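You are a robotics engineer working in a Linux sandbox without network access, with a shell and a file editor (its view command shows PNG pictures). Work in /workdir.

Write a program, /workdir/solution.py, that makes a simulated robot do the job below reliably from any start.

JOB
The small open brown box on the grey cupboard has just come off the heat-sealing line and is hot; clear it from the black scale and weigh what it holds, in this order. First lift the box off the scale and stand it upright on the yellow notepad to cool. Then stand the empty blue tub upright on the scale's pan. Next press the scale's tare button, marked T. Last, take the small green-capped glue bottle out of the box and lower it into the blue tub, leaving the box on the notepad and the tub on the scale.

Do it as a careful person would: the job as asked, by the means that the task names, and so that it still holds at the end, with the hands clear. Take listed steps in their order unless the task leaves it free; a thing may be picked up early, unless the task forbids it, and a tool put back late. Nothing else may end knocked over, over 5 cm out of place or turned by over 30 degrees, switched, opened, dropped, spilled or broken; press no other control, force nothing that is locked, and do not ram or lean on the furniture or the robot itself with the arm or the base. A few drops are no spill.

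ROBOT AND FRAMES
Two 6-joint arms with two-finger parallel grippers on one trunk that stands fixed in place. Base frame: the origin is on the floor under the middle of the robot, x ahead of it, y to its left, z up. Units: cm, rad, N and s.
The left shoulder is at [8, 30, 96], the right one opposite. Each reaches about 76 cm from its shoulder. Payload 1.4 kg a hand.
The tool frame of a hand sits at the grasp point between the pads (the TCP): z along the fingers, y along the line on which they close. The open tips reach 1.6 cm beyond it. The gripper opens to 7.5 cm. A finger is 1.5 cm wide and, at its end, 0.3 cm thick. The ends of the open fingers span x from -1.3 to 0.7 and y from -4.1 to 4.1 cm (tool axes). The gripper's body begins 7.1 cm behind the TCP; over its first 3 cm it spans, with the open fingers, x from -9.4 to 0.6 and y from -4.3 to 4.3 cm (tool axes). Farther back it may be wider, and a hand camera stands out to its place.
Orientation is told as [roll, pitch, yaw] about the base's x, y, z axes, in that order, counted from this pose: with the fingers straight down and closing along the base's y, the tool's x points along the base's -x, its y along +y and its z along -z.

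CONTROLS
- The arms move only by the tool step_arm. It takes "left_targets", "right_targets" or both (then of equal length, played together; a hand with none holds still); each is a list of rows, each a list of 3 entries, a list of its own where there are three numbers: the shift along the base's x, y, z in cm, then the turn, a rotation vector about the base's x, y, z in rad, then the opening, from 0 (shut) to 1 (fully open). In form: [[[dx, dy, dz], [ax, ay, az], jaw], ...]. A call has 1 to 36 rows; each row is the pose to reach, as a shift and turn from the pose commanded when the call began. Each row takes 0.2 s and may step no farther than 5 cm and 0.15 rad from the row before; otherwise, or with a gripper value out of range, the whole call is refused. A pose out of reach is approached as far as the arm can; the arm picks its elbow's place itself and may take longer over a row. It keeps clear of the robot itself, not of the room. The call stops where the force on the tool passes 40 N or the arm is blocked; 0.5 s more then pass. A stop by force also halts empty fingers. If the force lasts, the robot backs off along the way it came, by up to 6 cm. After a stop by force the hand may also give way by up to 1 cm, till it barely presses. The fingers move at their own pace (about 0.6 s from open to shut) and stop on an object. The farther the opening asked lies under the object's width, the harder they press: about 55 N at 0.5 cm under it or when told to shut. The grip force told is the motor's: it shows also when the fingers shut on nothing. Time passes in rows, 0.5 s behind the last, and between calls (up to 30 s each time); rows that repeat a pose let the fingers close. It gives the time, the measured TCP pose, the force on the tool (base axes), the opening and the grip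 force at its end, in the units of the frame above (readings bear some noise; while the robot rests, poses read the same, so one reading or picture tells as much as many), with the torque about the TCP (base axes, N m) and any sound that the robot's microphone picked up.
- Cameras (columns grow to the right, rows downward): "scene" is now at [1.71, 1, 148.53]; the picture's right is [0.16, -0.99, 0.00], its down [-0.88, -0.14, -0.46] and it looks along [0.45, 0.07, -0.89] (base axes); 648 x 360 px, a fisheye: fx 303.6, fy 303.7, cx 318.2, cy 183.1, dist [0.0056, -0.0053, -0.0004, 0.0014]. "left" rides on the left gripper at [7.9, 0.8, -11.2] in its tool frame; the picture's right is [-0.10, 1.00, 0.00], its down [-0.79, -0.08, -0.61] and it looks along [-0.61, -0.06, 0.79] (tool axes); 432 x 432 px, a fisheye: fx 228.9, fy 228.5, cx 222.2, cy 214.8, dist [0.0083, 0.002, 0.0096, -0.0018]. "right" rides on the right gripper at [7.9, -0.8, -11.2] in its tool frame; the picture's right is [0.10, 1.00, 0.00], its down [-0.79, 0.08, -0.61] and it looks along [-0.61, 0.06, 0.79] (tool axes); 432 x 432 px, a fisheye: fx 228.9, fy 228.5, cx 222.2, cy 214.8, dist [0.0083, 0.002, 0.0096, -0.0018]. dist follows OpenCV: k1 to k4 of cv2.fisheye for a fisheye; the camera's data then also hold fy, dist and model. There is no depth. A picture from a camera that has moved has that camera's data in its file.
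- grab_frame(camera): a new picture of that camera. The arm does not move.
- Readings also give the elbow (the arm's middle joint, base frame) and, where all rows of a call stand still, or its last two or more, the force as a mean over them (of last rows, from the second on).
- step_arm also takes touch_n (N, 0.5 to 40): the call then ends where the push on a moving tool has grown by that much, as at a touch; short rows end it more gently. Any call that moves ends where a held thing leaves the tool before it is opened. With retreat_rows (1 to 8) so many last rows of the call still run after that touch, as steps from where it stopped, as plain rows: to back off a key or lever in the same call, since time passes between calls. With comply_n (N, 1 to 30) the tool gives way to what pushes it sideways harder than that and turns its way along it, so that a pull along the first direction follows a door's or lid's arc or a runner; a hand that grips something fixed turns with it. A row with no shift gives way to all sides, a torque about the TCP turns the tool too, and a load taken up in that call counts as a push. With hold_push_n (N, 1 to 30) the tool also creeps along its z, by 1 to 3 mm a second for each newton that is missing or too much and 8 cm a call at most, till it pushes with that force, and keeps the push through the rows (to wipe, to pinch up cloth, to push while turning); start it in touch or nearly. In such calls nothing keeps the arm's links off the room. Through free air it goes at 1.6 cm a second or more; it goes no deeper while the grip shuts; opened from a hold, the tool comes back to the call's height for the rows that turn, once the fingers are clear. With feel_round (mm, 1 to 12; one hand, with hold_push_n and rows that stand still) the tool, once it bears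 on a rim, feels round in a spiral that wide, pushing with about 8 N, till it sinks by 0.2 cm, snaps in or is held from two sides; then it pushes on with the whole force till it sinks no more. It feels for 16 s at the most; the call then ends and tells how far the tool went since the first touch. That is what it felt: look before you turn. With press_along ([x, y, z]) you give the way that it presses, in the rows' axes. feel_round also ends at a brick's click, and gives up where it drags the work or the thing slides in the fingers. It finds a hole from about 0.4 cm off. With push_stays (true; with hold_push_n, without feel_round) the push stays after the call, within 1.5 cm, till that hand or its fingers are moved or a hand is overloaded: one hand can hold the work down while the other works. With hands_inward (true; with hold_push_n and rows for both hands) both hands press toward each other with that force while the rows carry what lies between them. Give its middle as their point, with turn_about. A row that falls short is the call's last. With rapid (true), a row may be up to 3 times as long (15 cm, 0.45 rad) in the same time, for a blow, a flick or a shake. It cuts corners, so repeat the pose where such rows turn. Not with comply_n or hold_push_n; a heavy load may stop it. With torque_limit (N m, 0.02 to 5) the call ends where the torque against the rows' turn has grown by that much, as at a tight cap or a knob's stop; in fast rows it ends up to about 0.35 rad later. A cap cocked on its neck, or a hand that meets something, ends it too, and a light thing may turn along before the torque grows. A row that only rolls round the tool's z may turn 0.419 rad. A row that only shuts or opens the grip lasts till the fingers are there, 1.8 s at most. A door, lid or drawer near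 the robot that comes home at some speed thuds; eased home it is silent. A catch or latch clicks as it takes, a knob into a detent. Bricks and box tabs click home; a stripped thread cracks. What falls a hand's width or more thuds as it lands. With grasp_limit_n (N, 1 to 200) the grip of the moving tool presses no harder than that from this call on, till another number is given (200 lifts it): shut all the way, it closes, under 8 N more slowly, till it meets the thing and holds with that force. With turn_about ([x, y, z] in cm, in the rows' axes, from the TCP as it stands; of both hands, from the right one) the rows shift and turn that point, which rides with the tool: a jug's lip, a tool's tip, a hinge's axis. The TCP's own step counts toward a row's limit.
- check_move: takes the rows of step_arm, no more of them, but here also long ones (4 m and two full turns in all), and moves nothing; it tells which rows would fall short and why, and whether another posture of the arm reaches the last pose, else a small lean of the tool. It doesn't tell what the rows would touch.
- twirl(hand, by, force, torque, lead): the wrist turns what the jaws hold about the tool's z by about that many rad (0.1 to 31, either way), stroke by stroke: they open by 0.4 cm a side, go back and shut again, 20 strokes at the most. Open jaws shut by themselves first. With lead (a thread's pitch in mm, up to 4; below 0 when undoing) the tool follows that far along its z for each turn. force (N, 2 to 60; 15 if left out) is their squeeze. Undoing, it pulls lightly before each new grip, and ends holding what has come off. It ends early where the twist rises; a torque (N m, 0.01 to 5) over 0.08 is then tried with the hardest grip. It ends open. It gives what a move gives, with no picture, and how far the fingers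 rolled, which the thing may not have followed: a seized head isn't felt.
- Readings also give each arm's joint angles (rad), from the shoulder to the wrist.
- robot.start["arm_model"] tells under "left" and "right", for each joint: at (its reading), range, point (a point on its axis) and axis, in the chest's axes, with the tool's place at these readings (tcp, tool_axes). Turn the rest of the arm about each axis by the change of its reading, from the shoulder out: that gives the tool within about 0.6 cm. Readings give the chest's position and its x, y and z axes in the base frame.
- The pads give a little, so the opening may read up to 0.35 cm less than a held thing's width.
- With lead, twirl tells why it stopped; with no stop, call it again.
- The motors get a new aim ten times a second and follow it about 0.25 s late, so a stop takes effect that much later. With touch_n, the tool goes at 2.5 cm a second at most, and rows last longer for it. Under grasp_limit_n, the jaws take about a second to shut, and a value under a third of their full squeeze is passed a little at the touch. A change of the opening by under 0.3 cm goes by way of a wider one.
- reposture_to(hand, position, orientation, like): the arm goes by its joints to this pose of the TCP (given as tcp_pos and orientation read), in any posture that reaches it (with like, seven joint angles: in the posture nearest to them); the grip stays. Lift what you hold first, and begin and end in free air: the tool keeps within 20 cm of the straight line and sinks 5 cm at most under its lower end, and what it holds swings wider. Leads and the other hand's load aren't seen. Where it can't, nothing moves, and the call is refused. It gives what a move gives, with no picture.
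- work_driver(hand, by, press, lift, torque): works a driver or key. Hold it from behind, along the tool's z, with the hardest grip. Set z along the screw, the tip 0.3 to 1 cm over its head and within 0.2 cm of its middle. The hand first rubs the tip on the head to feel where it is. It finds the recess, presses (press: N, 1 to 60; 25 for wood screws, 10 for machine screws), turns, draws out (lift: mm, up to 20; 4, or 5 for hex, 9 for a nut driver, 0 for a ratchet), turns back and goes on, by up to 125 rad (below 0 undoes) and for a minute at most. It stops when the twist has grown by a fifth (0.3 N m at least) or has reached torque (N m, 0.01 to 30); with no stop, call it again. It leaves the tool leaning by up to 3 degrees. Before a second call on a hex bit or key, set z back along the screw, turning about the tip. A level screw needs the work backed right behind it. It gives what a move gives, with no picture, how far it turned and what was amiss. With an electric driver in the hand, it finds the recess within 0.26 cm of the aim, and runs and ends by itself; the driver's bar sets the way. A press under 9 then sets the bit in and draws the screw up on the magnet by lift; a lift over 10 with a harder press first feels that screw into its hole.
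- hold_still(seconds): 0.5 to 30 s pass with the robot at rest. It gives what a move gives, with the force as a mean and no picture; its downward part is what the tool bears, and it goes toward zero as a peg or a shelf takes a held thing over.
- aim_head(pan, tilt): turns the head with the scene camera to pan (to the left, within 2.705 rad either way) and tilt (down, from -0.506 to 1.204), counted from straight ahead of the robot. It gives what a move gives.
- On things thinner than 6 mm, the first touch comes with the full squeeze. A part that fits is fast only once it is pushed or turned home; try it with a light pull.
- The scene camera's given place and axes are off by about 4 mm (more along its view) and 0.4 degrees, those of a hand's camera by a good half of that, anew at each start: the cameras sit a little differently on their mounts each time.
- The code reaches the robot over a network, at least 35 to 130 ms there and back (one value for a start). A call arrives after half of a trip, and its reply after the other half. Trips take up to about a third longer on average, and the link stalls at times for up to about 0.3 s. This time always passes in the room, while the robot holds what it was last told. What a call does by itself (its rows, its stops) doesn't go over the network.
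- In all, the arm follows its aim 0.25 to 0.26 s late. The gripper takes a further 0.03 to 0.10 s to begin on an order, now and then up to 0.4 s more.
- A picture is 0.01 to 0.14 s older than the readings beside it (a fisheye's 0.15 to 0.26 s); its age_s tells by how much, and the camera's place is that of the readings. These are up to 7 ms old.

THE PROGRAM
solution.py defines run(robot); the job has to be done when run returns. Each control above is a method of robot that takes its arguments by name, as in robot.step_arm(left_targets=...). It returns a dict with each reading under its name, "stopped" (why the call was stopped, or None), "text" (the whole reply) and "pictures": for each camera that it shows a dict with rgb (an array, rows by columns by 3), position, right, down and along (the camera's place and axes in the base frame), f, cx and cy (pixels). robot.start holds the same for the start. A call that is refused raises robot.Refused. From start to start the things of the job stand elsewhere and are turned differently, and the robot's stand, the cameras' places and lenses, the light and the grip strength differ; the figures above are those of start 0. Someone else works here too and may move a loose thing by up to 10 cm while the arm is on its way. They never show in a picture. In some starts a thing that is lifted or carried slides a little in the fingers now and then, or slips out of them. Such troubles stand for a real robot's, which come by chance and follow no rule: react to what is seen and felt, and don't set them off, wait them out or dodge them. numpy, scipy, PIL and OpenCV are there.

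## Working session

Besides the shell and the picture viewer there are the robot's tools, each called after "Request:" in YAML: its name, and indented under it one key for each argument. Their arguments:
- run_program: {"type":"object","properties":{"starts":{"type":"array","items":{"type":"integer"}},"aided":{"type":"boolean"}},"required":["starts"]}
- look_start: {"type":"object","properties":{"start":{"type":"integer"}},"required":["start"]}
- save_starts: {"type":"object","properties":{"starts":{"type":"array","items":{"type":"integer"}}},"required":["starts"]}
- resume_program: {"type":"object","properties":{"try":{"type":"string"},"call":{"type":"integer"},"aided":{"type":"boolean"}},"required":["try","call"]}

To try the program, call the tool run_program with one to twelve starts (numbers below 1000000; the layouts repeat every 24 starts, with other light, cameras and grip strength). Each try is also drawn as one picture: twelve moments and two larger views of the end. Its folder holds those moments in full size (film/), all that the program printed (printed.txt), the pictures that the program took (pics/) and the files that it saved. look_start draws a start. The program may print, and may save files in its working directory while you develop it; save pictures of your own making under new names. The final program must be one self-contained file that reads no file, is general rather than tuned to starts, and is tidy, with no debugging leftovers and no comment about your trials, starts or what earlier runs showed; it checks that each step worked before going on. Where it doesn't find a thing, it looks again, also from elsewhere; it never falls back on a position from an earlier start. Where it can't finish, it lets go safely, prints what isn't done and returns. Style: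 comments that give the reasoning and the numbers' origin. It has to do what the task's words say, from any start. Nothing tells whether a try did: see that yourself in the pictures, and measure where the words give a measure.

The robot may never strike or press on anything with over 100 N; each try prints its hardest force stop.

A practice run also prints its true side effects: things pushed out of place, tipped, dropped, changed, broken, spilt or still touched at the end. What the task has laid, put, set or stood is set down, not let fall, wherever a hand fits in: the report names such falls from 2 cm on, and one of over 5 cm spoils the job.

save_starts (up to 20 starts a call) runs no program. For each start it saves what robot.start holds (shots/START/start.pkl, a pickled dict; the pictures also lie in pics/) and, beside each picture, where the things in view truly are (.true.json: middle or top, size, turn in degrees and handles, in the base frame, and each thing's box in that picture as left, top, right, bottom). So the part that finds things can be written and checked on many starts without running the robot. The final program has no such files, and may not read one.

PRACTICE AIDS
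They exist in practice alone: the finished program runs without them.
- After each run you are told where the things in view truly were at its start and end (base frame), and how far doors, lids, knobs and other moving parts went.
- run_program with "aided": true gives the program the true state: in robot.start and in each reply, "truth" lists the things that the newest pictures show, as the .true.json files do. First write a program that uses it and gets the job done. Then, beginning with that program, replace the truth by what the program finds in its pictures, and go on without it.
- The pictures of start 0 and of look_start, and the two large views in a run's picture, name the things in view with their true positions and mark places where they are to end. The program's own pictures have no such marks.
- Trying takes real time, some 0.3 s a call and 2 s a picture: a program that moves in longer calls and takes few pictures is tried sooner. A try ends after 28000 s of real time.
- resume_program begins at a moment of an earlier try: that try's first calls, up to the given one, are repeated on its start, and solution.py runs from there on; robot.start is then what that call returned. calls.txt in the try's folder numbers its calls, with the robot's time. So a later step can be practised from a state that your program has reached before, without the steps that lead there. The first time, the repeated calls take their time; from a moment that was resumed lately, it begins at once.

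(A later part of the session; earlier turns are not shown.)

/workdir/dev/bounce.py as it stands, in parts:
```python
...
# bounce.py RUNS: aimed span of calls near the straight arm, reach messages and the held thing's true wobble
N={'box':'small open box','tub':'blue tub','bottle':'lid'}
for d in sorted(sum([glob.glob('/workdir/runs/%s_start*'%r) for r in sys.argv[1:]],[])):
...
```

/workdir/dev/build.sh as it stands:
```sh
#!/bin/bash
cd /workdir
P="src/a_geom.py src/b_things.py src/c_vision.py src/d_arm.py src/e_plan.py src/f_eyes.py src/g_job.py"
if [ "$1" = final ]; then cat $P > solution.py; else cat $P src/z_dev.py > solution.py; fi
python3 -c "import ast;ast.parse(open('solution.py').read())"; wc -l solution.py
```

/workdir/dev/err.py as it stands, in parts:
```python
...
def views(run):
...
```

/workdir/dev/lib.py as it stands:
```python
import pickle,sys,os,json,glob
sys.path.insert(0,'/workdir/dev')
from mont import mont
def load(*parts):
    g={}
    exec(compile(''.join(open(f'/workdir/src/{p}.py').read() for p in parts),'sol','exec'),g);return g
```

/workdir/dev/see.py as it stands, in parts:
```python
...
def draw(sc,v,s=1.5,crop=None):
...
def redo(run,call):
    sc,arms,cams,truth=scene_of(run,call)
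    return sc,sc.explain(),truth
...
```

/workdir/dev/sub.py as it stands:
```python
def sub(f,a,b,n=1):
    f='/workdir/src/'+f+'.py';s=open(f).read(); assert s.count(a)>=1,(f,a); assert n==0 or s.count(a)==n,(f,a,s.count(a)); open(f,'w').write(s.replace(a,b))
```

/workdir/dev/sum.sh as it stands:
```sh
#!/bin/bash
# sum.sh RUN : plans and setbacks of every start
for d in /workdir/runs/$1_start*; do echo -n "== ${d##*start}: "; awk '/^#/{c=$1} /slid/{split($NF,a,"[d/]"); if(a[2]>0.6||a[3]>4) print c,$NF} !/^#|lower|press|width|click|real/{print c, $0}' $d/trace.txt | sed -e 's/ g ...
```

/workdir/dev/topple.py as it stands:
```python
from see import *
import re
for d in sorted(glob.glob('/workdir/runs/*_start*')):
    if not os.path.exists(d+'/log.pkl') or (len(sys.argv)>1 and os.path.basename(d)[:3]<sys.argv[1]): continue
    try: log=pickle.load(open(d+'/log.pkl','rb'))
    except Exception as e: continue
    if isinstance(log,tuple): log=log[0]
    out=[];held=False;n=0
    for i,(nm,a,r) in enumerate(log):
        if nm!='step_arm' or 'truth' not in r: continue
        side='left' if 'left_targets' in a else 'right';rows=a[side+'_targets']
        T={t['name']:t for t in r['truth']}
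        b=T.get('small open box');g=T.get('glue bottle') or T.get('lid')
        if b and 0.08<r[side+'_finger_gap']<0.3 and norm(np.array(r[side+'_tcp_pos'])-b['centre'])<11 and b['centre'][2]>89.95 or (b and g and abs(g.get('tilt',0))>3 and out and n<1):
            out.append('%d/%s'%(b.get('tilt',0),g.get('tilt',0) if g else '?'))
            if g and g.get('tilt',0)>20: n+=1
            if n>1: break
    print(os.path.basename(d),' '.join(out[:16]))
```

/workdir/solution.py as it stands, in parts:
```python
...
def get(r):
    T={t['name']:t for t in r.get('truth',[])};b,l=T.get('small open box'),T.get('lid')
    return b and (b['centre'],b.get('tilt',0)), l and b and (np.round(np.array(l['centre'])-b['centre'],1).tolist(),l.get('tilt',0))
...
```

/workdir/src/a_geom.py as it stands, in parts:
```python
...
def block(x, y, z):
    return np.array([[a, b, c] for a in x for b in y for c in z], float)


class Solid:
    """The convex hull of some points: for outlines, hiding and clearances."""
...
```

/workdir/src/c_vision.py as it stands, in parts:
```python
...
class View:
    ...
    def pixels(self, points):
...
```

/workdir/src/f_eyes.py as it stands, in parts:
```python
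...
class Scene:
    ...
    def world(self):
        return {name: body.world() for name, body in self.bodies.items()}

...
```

View /workdir/dev/z.png

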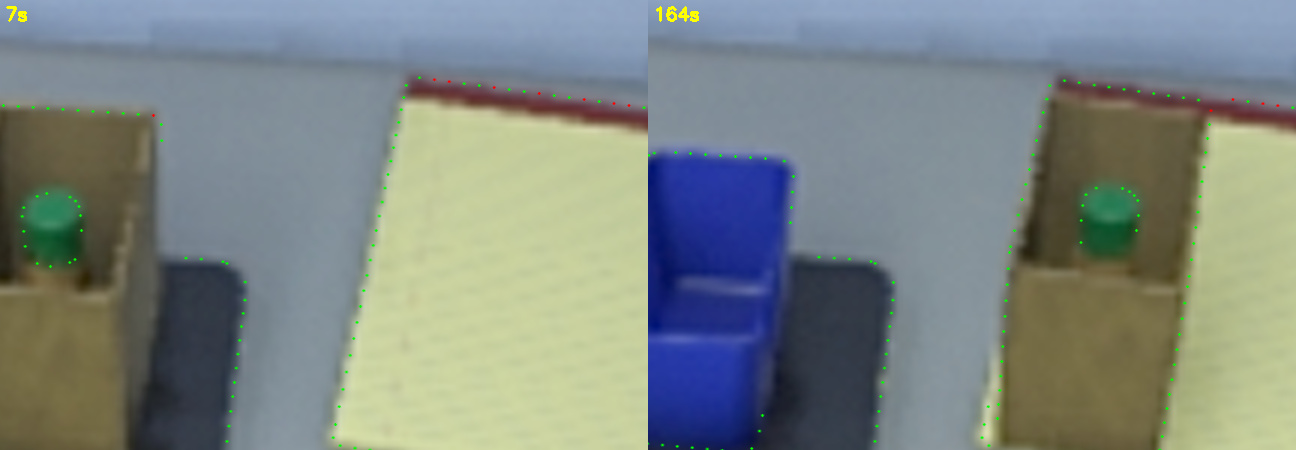

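```bash
cd /workdir/dev && export OMP_NUM_THREADS=1 && cat > t3.py <<'EOF'
from see import *
ims=[]
for s,c in (('/workdir/runs/013_start106',78),('203',79),('106',277),('203',164)):
    sc,res,T=redo(s,c);b=sc.bodies['box'].world();px=sc.views[0].pixels(put(b,np.array([[0,0,6.]])))[0]
    print(s,c,px,put(b,np.array([[0,0,6.1]]))[0]-T['small open box']['centre'],put(sc.bodies['tub'].world(),np.array([[0,0,4.4]]))[0]-T['blue tub']['centre'],sc.scores['box'])
    cx,cy=px.astype(int)
    ims.append(draw(sc,sc.views[0],6)[6*(cy-42):6*(cy+33),6*(cx-54):6*(cx+54)])
cv2.imwrite('z.png',np.vstack([np.hstack(ims[i:i+2]) for i in range(0,len(ims),2)]))
EOF
python3 t3.py; python3 - <<'EOF'
import sys; sys.path.insert(0,'/workdir/dev')
from sub import sub
sub('c_vision','''    slope = np.maximum(-np.diff((colours * contrast[:, None]).sum(2), axis=1), 0)[:, 2:-2] ** 2 + 1e-6
    return steps[best] + 0.25 + (slope * np.arange(-2, 2.1, 0.5)).sum(1) / slope.sum(1), found
''','''    near = np.arange(-2, 2.1, 0.5)
    slope = np.maximum(-np.diff((colours * contrast[:, None]).sum(2), axis=1), 0)[:, 2:-2] ** 2 + 1e-6
    slope *= np.exp(-0.5 * (near / 1.2) ** 2)
    return steps[best] + 0.25 + slope @ near / slope.sum(1), found
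''')
EOF
python3 t3.py
```

```text
/workdir/runs/013_start106 78 [360.   193.35] [0.91 0.9  0.  ] [-0.32  1.14 -0.  ] [[60.    0.87]]
203 79 [356.71 186.14] [1.62 0.22 0.  ] [0.64 0.64 0.  ] [[58.    0.98]]
106 277 [377.06 189.65] [1.17 0.75 0.  ] [-0.09  1.05 -0.  ] [[38.    0.84]]
203 164 [356.75 185.93] [1.72 0.21 0.  ] [ 0.49  0.51 -0.  ] [[58.    0.98]]
/workdir/runs/013_start106 78 [359.91 193.43] [0.88 0.93 0.  ] [-0.29  1.15 -0.  ] [[60.    0.88]]
203 79 [356.7  186.17] [1.6  0.23 0.  ] [ 0.67  0.67 -0.  ] [[58.    0.98]]
106 277 [377.04 189.59] [1.19 0.75 0.  ] [-0.13  1.05  0.  ] [[38.    0.82]]
203 164 [356.76 186.  ] [ 1.69  0.21 -0.  ] [ 0.45  0.52 -0.  ] [[58.    0.98]]
```

View /workdir/dev/z.png

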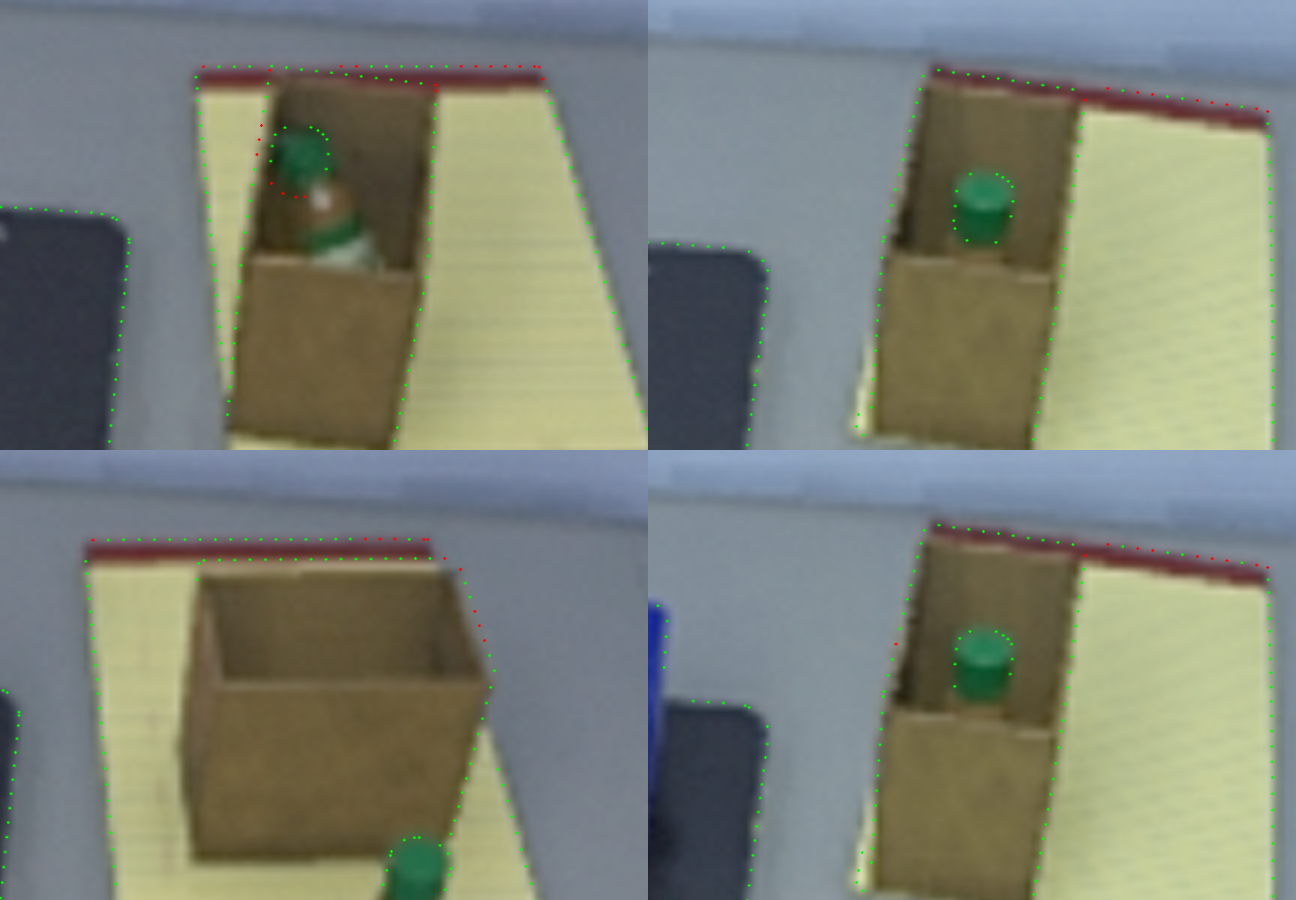

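```bash
cd /workdir/dev && export OMP_NUM_THREADS=1 && python3 - <<'EOF'
import sys; sys.path.insert(0,'/workdir/dev')
from sub import sub
sub('c_vision','''    slope *= np.exp(-0.5 * (near / 1.2) ** 2)
''','')
sub('c_vision','''    near = np.arange(-2, 2.1, 0.5)
''','')
sub('c_vision','slope @ near / slope.sum(1)','slope @ np.arange(-2, 2.1, 0.5) / slope.sum(1)')
sub('c_vision','''            # The flask has no outline before box or notepad either, which are as warm in colour.
            depth = 5 if name == "flask" and other in SCREENS["box"] + SCREENS["pad"] else 1
''','''            depth = 5 if other in BACKDROPS.get(name, ()) else 1
''')
sub('b_things','''for name, solid in SHAPES.items()}
''','''for name, solid in SHAPES.items()}
SCREENS["pad"].append(Solid(block([12.0, 15.5], [-10.5, 10.5], [0, PAD_SIZE[2]])))     # around its red binding
# A thing has no outline before these either, which are too like it in colour.
BACKDROPS = {"flask": SCREENS["box"] + SCREENS["pad"], "box": SCREENS["pad"][1:]}
''')
EOF
python3 t3.py
```

```text
/workdir/runs/013_start106 78 [359.79 194.53] [ 0.42  0.96 -0.  ] [-0.32  1.14 -0.  ] [[44.    0.93]]
203 79 [356.39 188.49] [ 0.6   0.31 -0.  ] [0.64 0.64 0.  ] [[57.    0.98]]
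106 277 [376.21 192.09] [ 0.11  1.04 -0.  ] [-0.09  1.05 -0.  ] [[21.  1.]]
203 164 [356.65 186.81] [ 1.33  0.24 -0.  ] [ 0.49  0.51 -0.  ] [[45.  1.]]
```

```bash
cd /workdir/dev && export OMP_NUM_THREADS=1 && ./build.sh && (python3 mock.py 11 2>&1 | grep -v '^#\|lower\|press' > r0.txt & python3 mock.py 4 "slide('tub',1.0,[0,0,-1.3,0])" "slip('bottle',6)" 2>&1 | grep -v '^#\|lower\|press' > r1.txt; wait; cat r0.txt r1.txt | cut -c1-200)
```

```text
1747 solution.py
PLAN box left > [69.9 -5.3 82.8] gap 2.9 pitch 68 yaw -0 grip [-1.5  4.  11.6] span 38.0/49.9 price 16.4
      [mock] box let go 0.0 high
PLAN tub left > [64.8 14.7 83.8] gap 3.8 pitch 52 yaw -5 grip [-0.5 -3.5  6.8] span 45.0/45.7 price 9.7
      [mock] tub let go 0.0 high
   width 2.79999999999999
PLAN bottle right > [62.4 14.6 84.2] gap 3.4 pitch 68 yaw -6 grip [-0.7  0.  11.2] span 48.7/49.5 price 8.5
      [mock] bottle let go -0.0 high
DONE
END box margin 1.2 tub margin 1.0 tare 45 bottle in tub calls 121 73s
PLAN box right > [ 62.4 -34.3  82.8] gap 2.9 pitch 52 yaw 0 grip [-2.5 -4.  10.8] span 46.5/46.7 price 4.1
      [mock] box let go 0.0 high
PLAN tub left > [64.8 -4.1 83.8] gap 3.8 pitch 60 yaw -16 grip [-6.1 -0.5  7.8] span 46.9/47.2 price 5.7
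      [mock] slid
The tub has sunk to the fingertips; it is put back for a new grip.
      [mock] tub let go 0.0 high
PLAN tub left > [64.8 -4.1 83.8] gap 3.8 pitch 60 yaw -17 grip [-6.1 -0.5  7.8] span 46.6/47.6 price 5.5
      [mock] tub let go 0.0 high
   width 2.79999999999999
PLAN bottle right > [63.3 -6.4 84.2] gap 4.2 pitch 48 yaw 24 grip [-0.  -0.  10.4] span 44.6/48.4 price 3.0
      [mock] bottle let go 6.3 high
   call 230 stopped: the held thing left the tool
The bottle has slipped out of the fingers.
Setback: The right arm's move was cut short (the held thing left the tool).
PLAN bottle right > [63.2 -6.4 84.2] gap 4.2 pitch 48 yaw 24 grip [-0.  -0.  10.4] span 44.6/48.4 price 3.1
      [mock] bottle let go 0.0 high
DONE
END box margin 4.3 tub margin 0.6 tare 45 bottle in tub calls 165 91s
```

Request:
run_program:
  starts: [312,313,314,315,319,320,323,324,325,329,330,335]
  aided: true

```text
start 312: the program ran to its end; ended at 418 s after 277 calls; force stops 0; side effects: none; picture: runs/019_start312/film.png
truly, at the start (base frame, cm): small open box middle [64.8, 18.0, 89.9], turned 0.0 degrees; notepad middle [66.7, -15.0, 82.4], turned 114.0 degrees; blue tub middle [75.6, 35.2, 86.4], turned 95.0 degrees; kitchen scale pan top [64.8, 18.0, 83.8], turned -90.0 degrees; kitchen scale tare button middle [54.4, 12.5, 83.9], slid to -0.0 (shut 0.0, open 0.2); glue bottle middle [64.8, 18.0, 89.4], turned 0.0 degrees; blue tray top [75.6, 35.2, 82.4], turned 95.0 degrees; label backing sheet middle [57.0, 31.0, 82.0], turned 0.0 degrees; shipping label middle [57.0, 28.3, 82.0], turned 0.0 degrees; shipping label middle [57.0, 33.7, 82.0], turned 0.0 degrees; crossed-out label middle [57.0, 39.1, 82.0], turned 0.0 degrees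; kitchen scale middle [63.0, 18.0, 82.9], turned -90.0 degrees; lid middle [64.8, 18.0, 94.0], turned 0.0 degrees; left grey cupboard door middle [47.7, 47.3, 65.0], turned to 0.0 degrees (shut 0.0, open 108.0); right grey cupboard door middle [47.7, -7.3, 65.0], turned to 0.0 degrees (shut 0.0, open 108.0)
truly, at the end (base frame, cm): small open box middle [59.9, -17.0, 88.9], turned -67.0 degrees; notepad middle [66.7, -15.0, 82.4], turned 114.0 degrees; blue tub middle [65.2, 17.7, 88.2], turned 90.0 degrees; kitchen scale pan top [64.8, 18.0, 83.8], turned -90.0 degrees; kitchen scale tare button middle [54.4, 12.5, 83.9], slid to -0.0 (shut 0.0, open 0.2); glue bottle middle [65.3, 17.7, 89.5], turned -40.0 degrees; blue tray top [65.2, 17.7, 84.2], turned 90.0 degrees; crossed-out label middle [57.0, 39.1, 82.0], turned 0.0 degrees; shipping label middle [57.0, 33.7, 82.0], turned 0.0 degrees; label backing sheet middle [57.0, 31.0, 82.0], turned 0.0 degrees; shipping label middle [57.0, 28.3, 82.0], turned 0.0 degrees; lid middle [65.4, 17.6, 94.1], turned -40.0 degrees; left grey cupboard door middle [47.7, 47.3, 65.0], turned to 0.0 degrees (shut 0.0, open 108.0); kitchen scale middle [63.0, 18.0, 82.9], turned -90.0 degrees
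truly, parts that move: kitchen scale tare button slides from 0 (shut) to 2 (open) mm: -0 at the start, -0 to 2 on the way, -0 at the end; left grey cupboard door turns from 0 (shut) to 108 (open) degrees: 0 at the start, 0 to 0 on the way, 0 at the end; right grey cupboard door turns from 0 (shut) to 108 (open) degrees: 0 at the start, 0 to 0 on the way, 0 at the end

start 313: the program ran to its end; ended at 339 s after 219 calls; force stops 0; side effects: none; picture: runs/019_start313/film.png
truly, at the start (base frame, cm): small open box middle [64.8, 11.5, 89.9], turned 0.0 degrees; notepad middle [65.1, -25.2, 82.4], turned 103.0 degrees; blue tub middle [69.1, 40.1, 86.4], turned -142.0 degrees; kitchen scale pan top [64.8, 11.5, 83.8], turned -90.0 degrees; kitchen scale tare button middle [54.4, 6.0, 83.9], slid to -0.0 (shut 0.0, open 0.2); glue bottle middle [64.8, 11.5, 89.4], turned 0.0 degrees; blue tray top [69.1, 40.1, 82.4], turned -142.0 degrees; shipping label middle [57.0, 28.7, 82.0], turned 0.0 degrees; crossed-out label middle [57.0, 34.1, 82.1], turned 0.0 degrees; label backing sheet middle [57.0, 26.0, 82.0], turned 0.0 degrees; shipping label middle [57.0, 23.3, 82.0], turned 0.0 degrees; left grey cupboard door middle [47.7, 42.3, 65.0], turned to 0.0 degrees (shut 0.0, open 108.0); right grey cupboard door middle [47.7, -12.3, 65.0], turned to 0.0 degrees (shut 0.0, open 108.0); kitchen scale middle [63.0, 11.5, 82.9], turned -90.0 degrees; lid middle [64.8, 11.5, 94.0], turned 0.0 degrees; sponge middle [64.5, 65.8, 83.6]
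truly, at the end (base frame, cm): small open box middle [65.4, -25.4, 88.9], turned 3.0 degrees; notepad middle [65.1, -25.2, 82.4], turned 103.0 degrees; blue tub middle [65.5, 11.4, 88.2], turned 179.0 degrees; kitchen scale pan top [64.8, 11.5, 83.8], turned -90.0 degrees; kitchen scale tare button middle [54.4, 6.0, 83.9], slid to -0.0 (shut 0.0, open 0.2); glue bottle middle [62.9, 11.5, 89.5], turned 38.0 degrees; blue tray top [65.5, 11.4, 84.2], turned 179.0 degrees; crossed-out label middle [57.0, 34.1, 82.0], turned 0.0 degrees; shipping label middle [57.0, 28.7, 82.0], turned 0.0 degrees; label backing sheet middle [57.0, 26.0, 82.0], turned 0.0 degrees; shipping label middle [57.0, 23.3, 82.0], turned 0.0 degrees; sponge middle [64.5, 65.8, 83.6]
truly, parts that move: kitchen scale tare button slides from 0 (shut) to 2 (open) mm: -0 at the start, -0 to 2 on the way, -0 at the end; left grey cupboard door turns from 0 (shut) to 108 (open) degrees: 0 at the start, 0 to 0 on the way, 0 at the end; right grey cupboard door turns from 0 (shut) to 108 (open) degrees: 0 at the start, 0 to 0 on the way, 0 at the end

start 314: the program ran to its end; ended at 317 s after 215 calls; force stops 0; side effects: none; picture: runs/019_start314/film.png
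truly, at the start (base frame, cm): small open box middle [64.8, 23.8, 89.9], turned 0.0 degrees; notepad middle [68.1, -11.5, 82.4], turned 179.0 degrees; blue tub middle [72.1, 42.2, 86.4], turned -89.0 degrees; kitchen scale pan top [64.8, 23.8, 83.8], turned -90.0 degrees; kitchen scale tare button middle [54.4, 18.3, 83.9], slid to -0.0 (shut 0.0, open 0.2); glue bottle middle [64.8, 23.8, 89.4], turned 0.0 degrees; shipping label middle [57.0, 33.3, 82.0], turned 0.0 degrees; label backing sheet middle [57.0, 36.0, 82.0], turned 0.0 degrees; crossed-out label middle [57.0, 44.1, 82.0], turned 0.0 degrees; kitchen scale middle [63.0, 23.8, 82.9], turned -90.0 degrees; lid middle [64.8, 23.8, 94.0], turned 0.0 degrees; left grey cupboard door middle [47.7, 52.3, 65.0], turned to 0.0 degrees (shut 0.0, open 108.0); right grey cupboard door middle [47.7, -2.3, 65.0], turned to 0.0 degrees (shut 0.0, open 108.0)
truly, at the end (base frame, cm): small open box middle [66.5, -3.5, 88.9], turned -12.0 degrees; notepad middle [68.1, -11.5, 82.4], turned 179.0 degrees; blue tub middle [65.4, 23.8, 88.2], turned -92.0 degrees; kitchen scale pan top [64.8, 23.8, 83.8], turned -90.0 degrees; kitchen scale tare button middle [54.4, 18.3, 83.9], slid to -0.0 (shut 0.0, open 0.2); glue bottle middle [65.9, 23.9, 89.5], turned -2.0 degrees; blue tray top [65.4, 23.8, 84.2], turned -92.0 degrees; crossed-out label middle [57.0, 44.1, 82.0], turned 0.0 degrees; shipping label middle [57.0, 38.7, 82.0], turned 0.0 degrees; label backing sheet middle [57.0, 36.0, 82.0], turned 0.0 degrees; shipping label middle [57.0, 33.3, 82.0], turned 0.0 degrees; lid middle [65.9, 23.9, 94.1], turned -2.0 degrees; kitchen scale middle [63.0, 23.8, 82.9], turned -90.0 degrees; left grey cupboard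 door middle [47.7, 52.3, 65.0], turned to 0.0 degrees (shut 0.0, open 108.0)
truly, parts that move: kitchen scale tare button slides from 0 (shut) to 2 (open) mm: -0 at the start, -0 to 2 on the way, -0 at the end; left grey cupboard door turns from 0 (shut) to 108 (open) degrees: 0 at the start, 0 to 0 on the way, 0 at the end; right grey cupboard door turns from 0 (shut) to 108 (open) degrees: 0 at the start, 0 to 0 on the way, 0 at the end

start 315: the program ran to its end; ended at 59 s after 52 calls; force stops 0; side effects: none; picture: runs/019_start315/film.png
truly, at the start (base frame, cm): small open box middle [69.8, 18.6, 89.9], turned 0.0 degrees; notepad middle [73.2, -12.7, 82.4], turned 12.0 degrees; blue tub middle [75.3, 41.0, 86.4], turned -29.0 degrees; kitchen scale pan top [69.8, 18.6, 83.8], turned -90.0 degrees; kitchen scale tare button middle [59.4, 13.1, 83.9], slid to -0.0 (shut 0.0, open 0.2); shipping label middle [62.0, 27.9, 82.1], turned 0.0 degrees; shipping label middle [62.0, 33.3, 82.1], turned 0.0 degrees; label backing sheet middle [62.0, 36.0, 82.0], turned 0.0 degrees; shipping label middle [62.0, 38.7, 82.1], turned 0.0 degrees; crossed-out label middle [62.0, 44.1, 82.1], turned 0.0 degrees; kitchen scale middle [68.0, 18.6, 82.9], turned -90.0 degrees; lid middle [69.8, 18.6, 94.0], turned 0.0 degrees; left grey cupboard door middle [52.7, 52.3, 65.0], turned to 0.0 degrees (shut 0.0, open 108.0); right grey cupboard door middle [52.7, -2.3, 65.0], turned to 0.0 degrees (shut 0.0, open 108.0)
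truly, at the end (base frame, cm): small open box middle [69.8, 18.6, 89.9], turned 0.0 degrees; notepad middle [73.2, -12.7, 82.4], turned 12.0 degrees; blue tub middle [75.3, 41.0, 86.4], turned -29.0 degrees; kitchen scale pan top [69.8, 18.6, 83.8], turned -90.0 degrees; kitchen scale tare button middle [59.4, 13.1, 83.9], slid to -0.0 (shut 0.0, open 0.2); crossed-out label middle [62.0, 44.1, 82.1], turned 0.0 degrees; shipping label middle [62.0, 38.7, 82.1], turned 0.0 degrees; label backing sheet middle [62.0, 36.0, 82.0], turned 0.0 degrees; shipping label middle [62.0, 33.3, 82.1], turned 0.0 degrees; shipping label middle [62.0, 27.9, 82.1], turned 0.0 degrees
truly, parts that move: kitchen scale tare button slides from 0 (shut) to 2 (open) mm: -0 at the start, -0 to -0 on the way, -0 at the end; left grey cupboard door turns from 0 (shut) to 108 (open) degrees: 0 at the start, 0 to 0 on the way, 0 at the end; right grey cupboard door turns from 0 (shut) to 108 (open) degrees: 0 at the start, 0 to 0 on the way, 0 at the end

start 319: the program ran to its end; ended at 388 s after 233 calls; force stops 0; side effects: none; picture: runs/019_start319/film.png
truly, at the start (base frame, cm): small open box middle [64.8, 12.6, 89.9], turned 0.0 degrees; notepad middle [64.3, -19.5, 82.4], turned 13.0 degrees; blue tub middle [74.7, 39.6, 86.4], turned -108.0 degrees; kitchen scale pan top [64.8, 12.6, 83.8], turned -90.0 degrees; kitchen scale tare button middle [54.4, 7.1, 83.9], slid to -0.0 (shut 0.0, open 0.2); glue bottle middle [64.8, 12.6, 89.4], turned 0.0 degrees; shipping label middle [57.0, 28.7, 82.0], turned 0.0 degrees; label backing sheet middle [57.0, 26.0, 82.0], turned 0.0 degrees; crossed-out label middle [57.0, 34.1, 82.0], turned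 0.0 degrees; shipping label middle [57.0, 23.3, 82.0], turned 0.0 degrees; left grey cupboard door middle [47.7, 42.3, 65.0], turned to 0.0 degrees (shut 0.0, open 108.0); kitchen scale middle [63.0, 12.6, 82.9], turned -90.0 degrees; right grey cupboard door middle [47.7, -12.3, 65.0], turned to 0.0 degrees (shut 0.0, open 108.0); lid middle [64.8, 12.6, 94.0], turned 0.0 degrees; sponge middle [64.5, 65.8, 83.6]
truly, at the end (base frame, cm): small open box middle [61.5, -15.8, 88.9], turned -66.0 degrees; notepad middle [64.3, -19.5, 82.4], turned 13.0 degrees; blue tub middle [65.8, 12.1, 88.2], turned -92.0 degrees; kitchen scale pan top [64.8, 12.6, 83.8], turned -90.0 degrees; kitchen scale tare button middle [54.4, 7.1, 83.9], slid to -0.0 (shut 0.0, open 0.2); blue tray top [65.7, 12.1, 84.2], turned -92.0 degrees; crossed-out label middle [57.0, 34.1, 82.0], turned 0.0 degrees; shipping label middle [57.0, 28.7, 82.0], turned 0.0 degrees; label backing sheet middle [57.0, 26.0, 82.0], turned 0.0 degrees; shipping label middle [57.0, 23.3, 82.0], turned 0.0 degrees; shipping label middle [57.0, 17.9, 82.0], turned 0.0 degrees; left grey cupboard door middle [47.7, 42.3, 65.0], turned to 0.0 degrees (shut 0.0, open 108.0); sponge middle [64.5, 65.8, 83.6]
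truly, parts that move: kitchen scale tare button slides from 0 (shut) to 2 (open) mm: -0 at the start, -0 to 2 on the way, -0 at the end; left grey cupboard door turns from 0 (shut) to 108 (open) degrees: 0 at the start, 0 to 0 on the way, 0 at the end; right grey cupboard door turns from 0 (shut) to 108 (open) degrees: 0 at the start, 0 to 0 on the way, 0 at the end

start 320: the program ran to its end; ended at 378 s after 229 calls; force stops 0; side effects: none; picture: runs/019_start320/film.png
truly, at the start (base frame, cm): small open box middle [64.8, 14.1, 89.9], turned 0.0 degrees; notepad middle [65.5, -19.0, 82.4], turned 1.0 degrees; blue tub middle [72.6, 37.2, 86.4], turned 140.0 degrees; kitchen scale pan top [64.8, 14.1, 83.8], turned -90.0 degrees; kitchen scale tare button middle [54.4, 8.6, 83.9], slid to -0.0 (shut 0.0, open 0.2); glue bottle middle [64.8, 14.1, 89.4], turned 0.0 degrees; blue tray top [72.6, 37.2, 82.4], turned 140.0 degrees; shipping label middle [57.0, 28.7, 82.0], turned 0.0 degrees; crossed-out label middle [57.0, 34.1, 82.0], turned 0.0 degrees; label backing sheet middle [57.0, 26.0, 82.0], turned 0.0 degrees; shipping label middle [57.0, 23.3, 82.0], turned 0.0 degrees; left grey cupboard door middle [47.7, 42.3, 65.0], turned to 0.0 degrees (shut 0.0, open 108.0); kitchen scale middle [63.0, 14.1, 82.9], turned -90.0 degrees; right grey cupboard door middle [47.7, -12.3, 65.0], turned to 0.0 degrees (shut 0.0, open 108.0); lid middle [64.8, 14.1, 94.0], turned 0.0 degrees; sponge middle [64.5, 65.8, 83.6]
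truly, at the end (base frame, cm): small open box middle [62.8, -9.9, 88.9], turned 4.0 degrees; notepad middle [65.5, -19.0, 82.4], turned 1.0 degrees; blue tub middle [65.8, 14.1, 88.2], turned 79.0 degrees; kitchen scale pan top [64.8, 14.1, 83.8], turned -90.0 degrees; kitchen scale tare button middle [54.4, 8.6, 83.9], slid to -0.0 (shut 0.0, open 0.2); glue bottle middle [64.7, 11.0, 89.5], turned 38.0 degrees; blue tray top [65.8, 14.1, 84.2], turned 79.0 degrees; crossed-out label middle [57.0, 34.1, 82.0], turned 0.0 degrees; shipping label middle [57.0, 28.7, 82.0], turned 0.0 degrees; label backing sheet middle [57.0, 26.0, 82.0], turned 0.0 degrees; shipping label middle [57.0, 23.3, 82.0], turned 0.0 degrees; sponge middle [64.5, 65.8, 83.6]
truly, parts that move: kitchen scale tare button slides from 0 (shut) to 2 (open) mm: -0 at the start, -0 to 2 on the way, -0 at the end; left grey cupboard door turns from 0 (shut) to 108 (open) degrees: 0 at the start, 0 to 0 on the way, 0 at the end; right grey cupboard door turns from 0 (shut) to 108 (open) degrees: 0 at the start, 0 to 0 on the way, 0 at the end

start 323: the program ran to its end; ended at 516 s after 334 calls; force stops 0; side effects: none; picture: runs/019_start323/film.png
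truly, at the start (base frame, cm): small open box middle [64.8, 14.7, 89.9], turned 0.0 degrees; notepad middle [76.5, -10.8, 82.4], turned -96.0 degrees; blue tub middle [68.8, 43.9, 86.4], turned -7.0 degrees; kitchen scale pan top [64.8, 14.7, 83.8], turned -90.0 degrees; kitchen scale tare button middle [54.4, 9.2, 83.9], slid to -0.0 (shut 0.0, open 0.2); glue bottle middle [64.8, 14.7, 89.4], turned 0.0 degrees; blue tray top [68.8, 43.9, 82.4], turned -7.0 degrees; label backing sheet middle [57.0, 31.0, 82.0], turned 0.0 degrees; shipping label middle [57.0, 28.3, 82.0], turned 0.0 degrees; shipping label middle [57.0, 33.7, 82.1], turned 0.0 degrees; shipping label middle [57.0, 22.9, 82.0], turned 0.0 degrees; crossed-out label middle [57.0, 39.1, 82.1], turned 0.0 degrees; kitchen scale middle [63.0, 14.7, 82.9], turned -90.0 degrees; lid middle [64.8, 14.7, 94.0], turned 0.0 degrees; left grey cupboard door middle [47.7, 47.3, 65.0], turned to 0.0 degrees (shut 0.0, open 108.0); right grey cupboard door middle [47.7, -7.3, 65.0], turned to 0.0 degrees (shut 0.0, open 108.0)
truly, at the end (base frame, cm): small open box middle [72.1, -12.5, 88.9], turned 5.0 degrees; notepad middle [76.5, -10.8, 82.4], turned -96.0 degrees; blue tub middle [65.9, 14.0, 88.2], turned 19.0 degrees; kitchen scale pan top [64.8, 14.7, 83.8], turned -90.0 degrees; kitchen scale tare button middle [54.4, 9.2, 83.9], slid to -0.0 (shut 0.0, open 0.2); blue tray top [65.9, 14.0, 84.2], turned 19.0 degrees; crossed-out label middle [57.0, 39.1, 82.1], turned 0.0 degrees; shipping label middle [57.0, 33.7, 82.0], turned 0.0 degrees; label backing sheet middle [57.0, 31.0, 82.0], turned 0.0 degrees; shipping label middle [57.0, 28.3, 82.0], turned 0.0 degrees; shipping label middle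 [57.0, 22.9, 82.0], turned 0.0 degrees
truly, parts that move: kitchen scale tare button slides from 0 (shut) to 2 (open) mm: -0 at the start, -0 to 1.8 on the way, -0 at the end; left grey cupboard door turns from 0 (shut) to 108 (open) degrees: 0 at the start, 0 to 0 on the way, 0 at the end; right grey cupboard door turns from 0 (shut) to 108 (open) degrees: 0 at the start, 0 to 0 on the way, 0 at the end

start 324: the program ran to its end; ended at 362 s after 236 calls; force stops 0; side effects: none; picture: runs/019_start324/film.png
truly, at the start (base frame, cm): small open box middle [64.8, 17.3, 89.9], turned 0.0 degrees; notepad middle [65.8, -18.6, 82.4], turned 2.0 degrees; blue tub middle [72.9, 43.4, 86.4], turned 110.0 degrees; kitchen scale pan top [64.8, 17.3, 83.8], turned -90.0 degrees; kitchen scale tare button middle [54.4, 11.8, 83.9], slid to -0.0 (shut 0.0, open 0.2); glue bottle middle [64.8, 17.3, 89.4], turned 0.0 degrees; label backing sheet middle [57.0, 31.0, 82.0], turned 0.0 degrees; shipping label middle [57.0, 28.3, 82.0], turned 0.0 degrees; shipping label middle [57.0, 33.7, 82.0], turned 0.0 degrees; crossed-out label middle [57.0, 39.1, 82.0], turned 0.0 degrees; kitchen scale middle [63.0, 17.3, 82.9], turned -90.0 degrees; lid middle [64.8, 17.3, 94.0], turned 0.0 degrees; left grey cupboard door middle [47.7, 47.3, 65.0], turned to 0.0 degrees (shut 0.0, open 108.0); right grey cupboard door middle [47.7, -7.3, 65.0], turned to 0.0 degrees (shut 0.0, open 108.0)
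truly, at the end (base frame, cm): small open box middle [64.5, -12.0, 88.9], turned -39.0 degrees; notepad middle [65.8, -18.6, 82.4], turned 2.0 degrees; blue tub middle [66.0, 17.1, 88.2], turned 90.0 degrees; kitchen scale pan top [64.8, 17.3, 83.8], turned -90.0 degrees; kitchen scale tare button middle [54.4, 11.8, 83.9], slid to -0.0 (shut 0.0, open 0.2); glue bottle middle [66.4, 17.1, 89.5], turned -9.0 degrees; blue tray top [66.0, 17.1, 84.2], turned 90.0 degrees; crossed-out label middle [57.0, 39.1, 82.0], turned 0.0 degrees; shipping label middle [57.0, 33.7, 82.0], turned 0.0 degrees; label backing sheet middle [57.0, 31.0, 82.0], turned 0.0 degrees; shipping label middle [57.0, 28.3, 82.0], turned 0.0 degrees; left grey cupboard door middle [47.7, 47.3, 65.0], turned to 0.0 degrees (shut 0.0, open 108.0); lid middle [66.4, 17.1, 94.1], turned -9.0 degrees; kitchen scale middle [63.0, 17.3, 82.9], turned -90.0 degrees
truly, parts that move: kitchen scale tare button slides from 0 (shut) to 2 (open) mm: -0 at the start, -0 to 1.3 on the way, -0 at the end; left grey cupboard door turns from 0 (shut) to 108 (open) degrees: 0 at the start, 0 to 0 on the way, 0 at the end; right grey cupboard door turns from 0 (shut) to 108 (open) degrees: 0 at the start, 0 to 0 on the way, 0 at the end

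start 325: the program ran to its end; ended at 328 s after 222 calls; force stops 0; side effects: none; picture: runs/019_start325/film.png
truly, at the start (base frame, cm): small open box middle [64.8, 10.7, 89.9], turned 0.0 degrees; notepad middle [75.5, -17.5, 82.4], turned -13.0 degrees; blue tub middle [75.2, 32.6, 86.4], turned 96.0 degrees; kitchen scale pan top [64.8, 10.7, 83.8], turned -90.0 degrees; kitchen scale tare button middle [54.4, 5.2, 83.9], slid to -0.0 (shut 0.0, open 0.2); glue bottle middle [64.8, 10.7, 89.4], turned 0.0 degrees; blue tray top [75.2, 32.6, 82.4], turned 96.0 degrees; shipping label middle [57.0, 28.7, 82.0], turned 0.0 degrees; crossed-out label middle [57.0, 34.1, 82.1], turned 0.0 degrees; label backing sheet middle [57.0, 26.0, 82.0], turned 0.0 degrees; shipping label middle [57.0, 23.3, 82.0], turned 0.0 degrees; left grey cupboard door middle [47.7, 42.3, 65.0], turned to 0.0 degrees (shut 0.0, open 108.0); right grey cupboard door middle [47.7, -12.3, 65.0], turned to 0.0 degrees (shut 0.0, open 108.0); kitchen scale middle [63.0, 10.7, 82.9], turned -90.0 degrees; lid middle [64.8, 10.7, 94.0], turned 0.0 degrees; sponge middle [64.5, 65.8, 83.6]
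truly, at the end (base frame, cm): small open box middle [75.0, -23.4, 88.9], turned -2.0 degrees; notepad middle [75.5, -17.5, 82.4], turned -13.0 degrees; blue tub middle [65.4, 10.7, 88.2], turned 78.0 degrees; kitchen scale pan top [64.8, 10.7, 83.8], turned -90.0 degrees; kitchen scale tare button middle [54.4, 5.2, 83.9], slid to -0.0 (shut 0.0, open 0.2); glue bottle middle [64.6, 7.9, 89.5], turned 27.0 degrees; blue tray top [65.4, 10.8, 84.2], turned 78.0 degrees; crossed-out label middle [57.0, 34.1, 82.1], turned 0.0 degrees; shipping label middle [57.0, 28.7, 82.0], turned 0.0 degrees; label backing sheet middle [57.0, 26.0, 82.0], turned 0.0 degrees; shipping label middle [57.0, 23.3, 82.0], turned 0.0 degrees; shipping label middle [57.0, 17.9, 82.0], turned 0.0 degrees; left grey cupboard door middle [47.7, 42.3, 65.0], turned to 0.0 degrees (shut 0.0, open 108.0); sponge middle [64.5, 65.8, 83.6]
truly, parts that move: kitchen scale tare button slides from 0 (shut) to 2 (open) mm: -0 at the start, -0 to 2 on the way, -0 at the end; left grey cupboard door turns from 0 (shut) to 108 (open) degrees: 0 at the start, 0 to 0 on the way, 0 at the end; right grey cupboard door turns from 0 (shut) to 108 (open) degrees: 0 at the start, 0 to 0 on the way, 0 at the end

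start 329: the program ran to its end; ended at 422 s after 272 calls; force stops 0; side effects: none; picture: runs/019_start329/film.png
truly, at the start (base frame, cm): small open box middle [64.8, 13.6, 89.9], turned 0.0 degrees; notepad middle [71.5, -21.9, 82.4], turned -1.0 degrees; blue tub middle [68.3, 37.0, 86.4], turned -133.0 degrees; kitchen scale pan top [64.8, 13.6, 83.8], turned -90.0 degrees; kitchen scale tare button middle [54.4, 8.1, 83.9], slid to -0.0 (shut 0.0, open 0.2); glue bottle middle [64.8, 13.6, 89.4], turned 0.0 degrees; blue tray top [68.3, 37.0, 82.4], turned -133.0 degrees; shipping label middle [57.0, 28.7, 82.0], turned 0.0 degrees; crossed-out label middle [57.0, 34.1, 82.0], turned 0.0 degrees; label backing sheet middle [57.0, 26.0, 82.0], turned 0.0 degrees; shipping label middle [57.0, 23.3, 82.0], turned 0.0 degrees; left grey cupboard door middle [47.7, 42.3, 65.0], turned to 0.0 degrees (shut 0.0, open 108.0); kitchen scale middle [63.0, 13.6, 82.9], turned -90.0 degrees; right grey cupboard door middle [47.7, -12.3, 65.0], turned to 0.0 degrees (shut 0.0, open 108.0); lid middle [64.8, 13.6, 94.0], turned 0.0 degrees; sponge middle [64.5, 65.8, 83.6]
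truly, at the end (base frame, cm): small open box middle [72.2, -22.2, 88.9], turned -2.0 degrees; notepad middle [71.5, -21.9, 82.4], turned -1.0 degrees; blue tub middle [65.6, 13.2, 88.2], turned 179.0 degrees; kitchen scale pan top [64.8, 13.6, 83.8], turned -90.0 degrees; kitchen scale tare button middle [54.4, 8.1, 83.9], slid to -0.0 (shut 0.0, open 0.2); glue bottle middle [66.1, 13.1, 89.5], turned 39.0 degrees; blue tray top [65.6, 13.2, 84.2], turned 179.0 degrees; crossed-out label middle [57.0, 34.1, 82.0], turned 0.0 degrees; shipping label middle [57.0, 28.7, 82.0], turned 0.0 degrees; label backing sheet middle [57.0, 26.0, 82.0], turned 0.0 degrees; shipping label middle [57.0, 23.3, 82.0], turned 0.0 degrees; left grey cupboard door middle [47.7, 42.3, 65.0], turned to 0.0 degrees (shut 0.0, open 108.0); sponge middle [64.5, 65.8, 83.6]; lid middle [66.1, 13.1, 94.1], turned 39.0 degrees
truly, parts that move: kitchen scale tare button slides from 0 (shut) to 2 (open) mm: -0 at the start, -0 to 2 on the way, -0 at the end; left grey cupboard door turns from 0 (shut) to 108 (open) degrees: 0 at the start, 0 to 0 on the way, 0 at the end; right grey cupboard door turns from 0 (shut) to 108 (open) degrees: 0 at the start, 0 to 0 on the way, 0 at the end

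start 330: the program ran to its end; ended at 351 s after 222 calls; force stops 0; side effects: none; picture: runs/019_start330/film.png
truly, at the start (base frame, cm): small open box middle [64.8, 12.1, 89.9], turned 0.0 degrees; notepad middle [76.0, -16.8, 82.4], turned 66.0 degrees; blue tub middle [66.0, 32.9, 86.4], turned 96.0 degrees; kitchen scale pan top [64.8, 12.1, 83.8], turned -90.0 degrees; kitchen scale tare button middle [54.4, 6.6, 83.9], slid to -0.0 (shut 0.0, open 0.2); glue bottle middle [64.8, 12.1, 89.4], turned 0.0 degrees; blue tray top [66.0, 32.9, 82.4], turned 96.0 degrees; shipping label middle [57.0, 28.7, 82.0], turned 0.0 degrees; label backing sheet middle [57.0, 26.0, 82.0], turned 0.0 degrees; crossed-out label middle [57.0, 34.1, 82.0], turned 0.0 degrees; shipping label middle [57.0, 23.3, 82.0], turned 0.0 degrees; left grey cupboard door middle [47.7, 42.3, 65.0], turned to 0.0 degrees (shut 0.0, open 108.0); kitchen scale middle [63.0, 12.1, 82.9], turned -90.0 degrees; right grey cupboard door middle [47.7, -12.3, 65.0], turned to 0.0 degrees (shut 0.0, open 108.0); lid middle [64.8, 12.1, 94.0], turned 0.0 degrees; sponge middle [64.5, 65.8, 83.6]
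truly, at the end (base frame, cm): small open box middle [72.8, -15.1, 88.9], turned 5.0 degrees; notepad middle [76.0, -16.8, 82.4], turned 66.0 degrees; blue tub middle [65.4, 11.9, 88.2], turned 50.0 degrees; kitchen scale pan top [64.8, 12.1, 83.8], turned -90.0 degrees; kitchen scale tare button middle [54.4, 6.6, 83.9], slid to -0.0 (shut 0.0, open 0.2); glue bottle middle [64.2, 10.1, 89.5], turned 30.0 degrees; blue tray top [65.4, 11.9, 84.2], turned 50.0 degrees; crossed-out label middle [57.0, 34.1, 82.0], turned 0.0 degrees; shipping label middle [57.0, 28.7, 82.0], turned 0.0 degrees; label backing sheet middle [57.0, 26.0, 82.0], turned 0.0 degrees; shipping label middle [57.0, 23.3, 82.0], turned 0.0 degrees; left grey cupboard door middle [47.7, 42.3, 65.0], turned to 0.0 degrees (shut 0.0, open 108.0); sponge middle [64.5, 65.8, 83.6]
truly, parts that move: kitchen scale tare button slides from 0 (shut) to 2 (open) mm: -0 at the start, -0 to 2 on the way, -0 at the end; left grey cupboard door turns from 0 (shut) to 108 (open) degrees: 0 at the start, 0 to 0 on the way, 0 at the end; right grey cupboard door turns from 0 (shut) to 108 (open) degrees: 0 at the start, 0 to 0 on the way, 0 at the end

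start 335: the program ran to its end; ended at 487 s after 338 calls; force stops 0; side effects: none; picture: runs/019_start335/film.png
truly, at the start (base frame, cm): small open box middle [64.8, 16.3, 89.9], turned 0.0 degrees; notepad middle [65.8, -21.1, 82.4], turned 129.0 degrees; blue tub middle [68.3, 40.2, 86.4], turned 134.0 degrees; kitchen scale pan top [64.8, 16.3, 83.8], turned -90.0 degrees; kitchen scale tare button middle [54.4, 10.8, 83.9], slid to -0.0 (shut 0.0, open 0.2); glue bottle middle [64.8, 16.3, 89.4], turned 0.0 degrees; label backing sheet middle [57.0, 31.0, 82.0], turned 0.0 degrees; shipping label middle [57.0, 28.3, 82.0], turned 0.0 degrees; shipping label middle [57.0, 33.7, 82.0], turned 0.0 degrees; shipping label middle [57.0, 22.9, 82.0], turned 0.0 degrees; crossed-out label middle [57.0, 39.1, 82.1], turned 0.0 degrees; kitchen scale middle [63.0, 16.3, 82.9], turned -90.0 degrees; lid middle [64.8, 16.3, 94.0], turned 0.0 degrees; left grey cupboard door middle [47.7, 47.3, 65.0], turned to 0.0 degrees (shut 0.0, open 108.0); right grey cupboard door middle [47.7, -7.3, 65.0], turned to 0.0 degrees (shut 0.0, open 108.0)
truly, at the end (base frame, cm): small open box middle [65.0, -22.0, 88.9], turned -61.0 degrees; notepad middle [65.8, -21.1, 82.4], turned 129.0 degrees; blue tub middle [65.7, 16.3, 88.2], turned 86.0 degrees; kitchen scale pan top [64.8, 16.3, 83.8], turned -90.0 degrees; kitchen scale tare button middle [54.4, 10.8, 83.9], slid to -0.0 (shut 0.0, open 0.2); glue bottle middle [66.5, 16.2, 89.5], turned -44.0 degrees; blue tray top [65.7, 16.3, 84.2], turned 86.0 degrees; crossed-out label middle [57.0, 39.1, 82.0], turned 0.0 degrees; shipping label middle [57.0, 33.7, 82.0], turned 0.0 degrees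; label backing sheet middle [57.0, 31.0, 82.0], turned 0.0 degrees; shipping label middle [57.0, 28.3, 82.0], turned 0.0 degrees; shipping label middle [57.0, 22.9, 82.0], turned 0.0 degrees; left grey cupboard door middle [47.7, 47.3, 65.0], turned to 0.0 degrees (shut 0.0, open 108.0); lid middle [66.5, 16.2, 94.1], turned -44.0 degrees
truly, parts that move: kitchen scale tare button slides from 0 (shut) to 2 (open) mm: -0 at the start, -0 to 2 on the way, -0 at the end; left grey cupboard door turns from 0 (shut) to 108 (open) degrees: 0 at the start, 0 to 0 on the way, 0 at the end; right grey cupboard door turns from 0 (shut) to 108 (open) degrees: 0 at the start, 0 to 0 on the way, 0 at the end
```

```bash
cd /workdir/dev && export OMP_NUM_THREADS=1 && ./sum.sh 019; head -40 ../runs/019_start315/trace.txt | cut -c1-220; python3 topple.py 019 | cut -c1-200
```

```text
== 312: #26 box Lg2.9p68|#80 tub Lg3.8p64|#161 bottle Rg5.0p44|#220 bottle Lg5.0p60|#277 DONE
== 313: #26 box Rg2.9p68|#81 tub Lg3.8p56|#167 bottle Rg3.4p64|#219 DONE
== 314: #26 box Lg2.9p64|#78 tub Lg3.8p60|#163 bottle Lg3.4p64|#215 DONE
== 315: #12 SB: There is no free way for the R hand.|#19 SB: There is no free way for the R hand.|#24 SB: There is no free way for the R hand.|#29 SB: There is no free way for the R hand.|#34 SB: There is no free way for the R hand.|#39 SB: There is no free way for the R hand.|#44 SB: There is no free way for the R hand.|#49 SB: There is no free way for the R hand.
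== 319: #26 box Lg2.9p68|#80 tub Lg3.8p60|#109 slid0.7/4|#159 SB: The bottle is not where it was.|#169 SB: The bottle is not where it was.|#179 SB: The bottle is not where it was.|#189 SB: The bottle is not where it was.|#199 SB: The bottle is not where it was.|#209 SB: The bottle is not where it was.|#219 SB: The bottle is not where it was.|#229 SB: The bottle is not where it was.
== 320: #26 box Lg2.9p68|#85 tub Lg3.8p52|#176 bottle Rg3.4p68|#229 DONE
== 323: #26 box Lg2.9p68|#84 box Rg2.9p68|#142 tub Lg3.8p68|#224 bottle Rg5.0p63|#229 SB: The bottle is not to be seen.|#240 SB: The bottle is not where it was.|#250 bottle Rg5.0p61|#255 SB: The bottle is not to be seen.|#266 SB: The bottle is not where it was.|#276 bottle Rg5.0p63|#281 SB: The bottle is not to be seen.|#292 bottle Rg5.0p63|#297 SB: The bottle is not to be seen.|#308 bottle Rg5.0p71|#313 SB: The bottle is not to be seen.|#324 bottle Rg5.0p63|#329 SB: The bottle is not to be seen.
== 324: #26 box Lg2.9p64|#76 tub Lg3.8p60|#80 SB: The tub is not where it was.|#91 tub Lg3.8p44|#178 bottle Lg3.4p64|#236 DONE
== 325: #26 box Rg2.9p72|#81 tub Lg3.8p60|#165 bottle Rg3.4p64|#222 DONE
== 329: #26 box Rg2.9p76|#78 tub Lg3.8p48|#162 bottle Rg3.4p60|#218 bottle Lg5.0p72|#272 DONE
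== 330: #26 box Rg2.9p72|#87 tub Lg3.8p48|#167 bottle Rg3.4p64|#222 DONE
== 335: #26 box Lg2.9p48|#79 box Rg2.9p48|#139 tub Lg3.8p48|#223 bottle Rg4.2p44|#282 bottle Lg5.0p64|#338 DONE
#7 - pad[109:100](1.1 0.8 0.0) tub[51:100](0.9 0.7 0.0)
#12 l dh0.0/0.0 lag[-0.   0.2  0.1]
Setback: There is no free way for the right hand.
#19 -
Setback: There is no free way for the right hand.
#24 -
Setback: There is no free way for the right hand.
#29 -
Setback: There is no free way for the right hand.
#34 -
Setback: There is no free way for the right hand.
#39 -
Setback: There is no free way for the right hand.
#44 -
Setback: There is no free way for the right hand.
#49 -
Setback: There is no free way for the right hand.
Not done: standing the box on the notepad; standing the tub on the scale; taring the scale; lowering the bottle into the tub.
real 143 s, own 15 s
019_start312 2/2 2/2 1/1 1/1 1/1 2/2 2/2 1/1 2/2
019_start313 1/1 0/0 0/0 2/2 3/3 2/2 2/2 2/2 2/2 2/2 0/9 0/7 0/7 0/8 0/5
019_start314 2/2 2/2 1/1 1/1 1/1 1/1 0/4 0/6 0/5
019_start315 
019_start319 1/28 1/28
019_start320 1/2 3/3 1/1 1/1 1/1 1/1 1/1 0/9 0/10 0/9 0/9 0/6
019_start323 2/2 2/2 1/1 1/1 1/26 1/26
019_start324 2/2 2/2 1/1 1/1 1/1 1/1 1/1 0/4 0/6 0/6 0/4 0/4
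019_start325 1/1 0/0 0/0 2/2 1/1 1/1 2/2 1/1 1/1 0/9 0/9 0/8 0/5
019_start329 1/1 1/1 1/1 2/2 1/1 1/1 1/1 1/1 0/5
019_start330 1/1 0/0 2/2 2/2 1/1 1/1 2/2 2/2 2/2 2/2 1/1 0/9 0/8 0/8 0/6
019_start335 1/1 1/1 1/1 1/1 4/4 3/3 1/? 1/? 0/? 2/? 2/? 2/? 0/8
```

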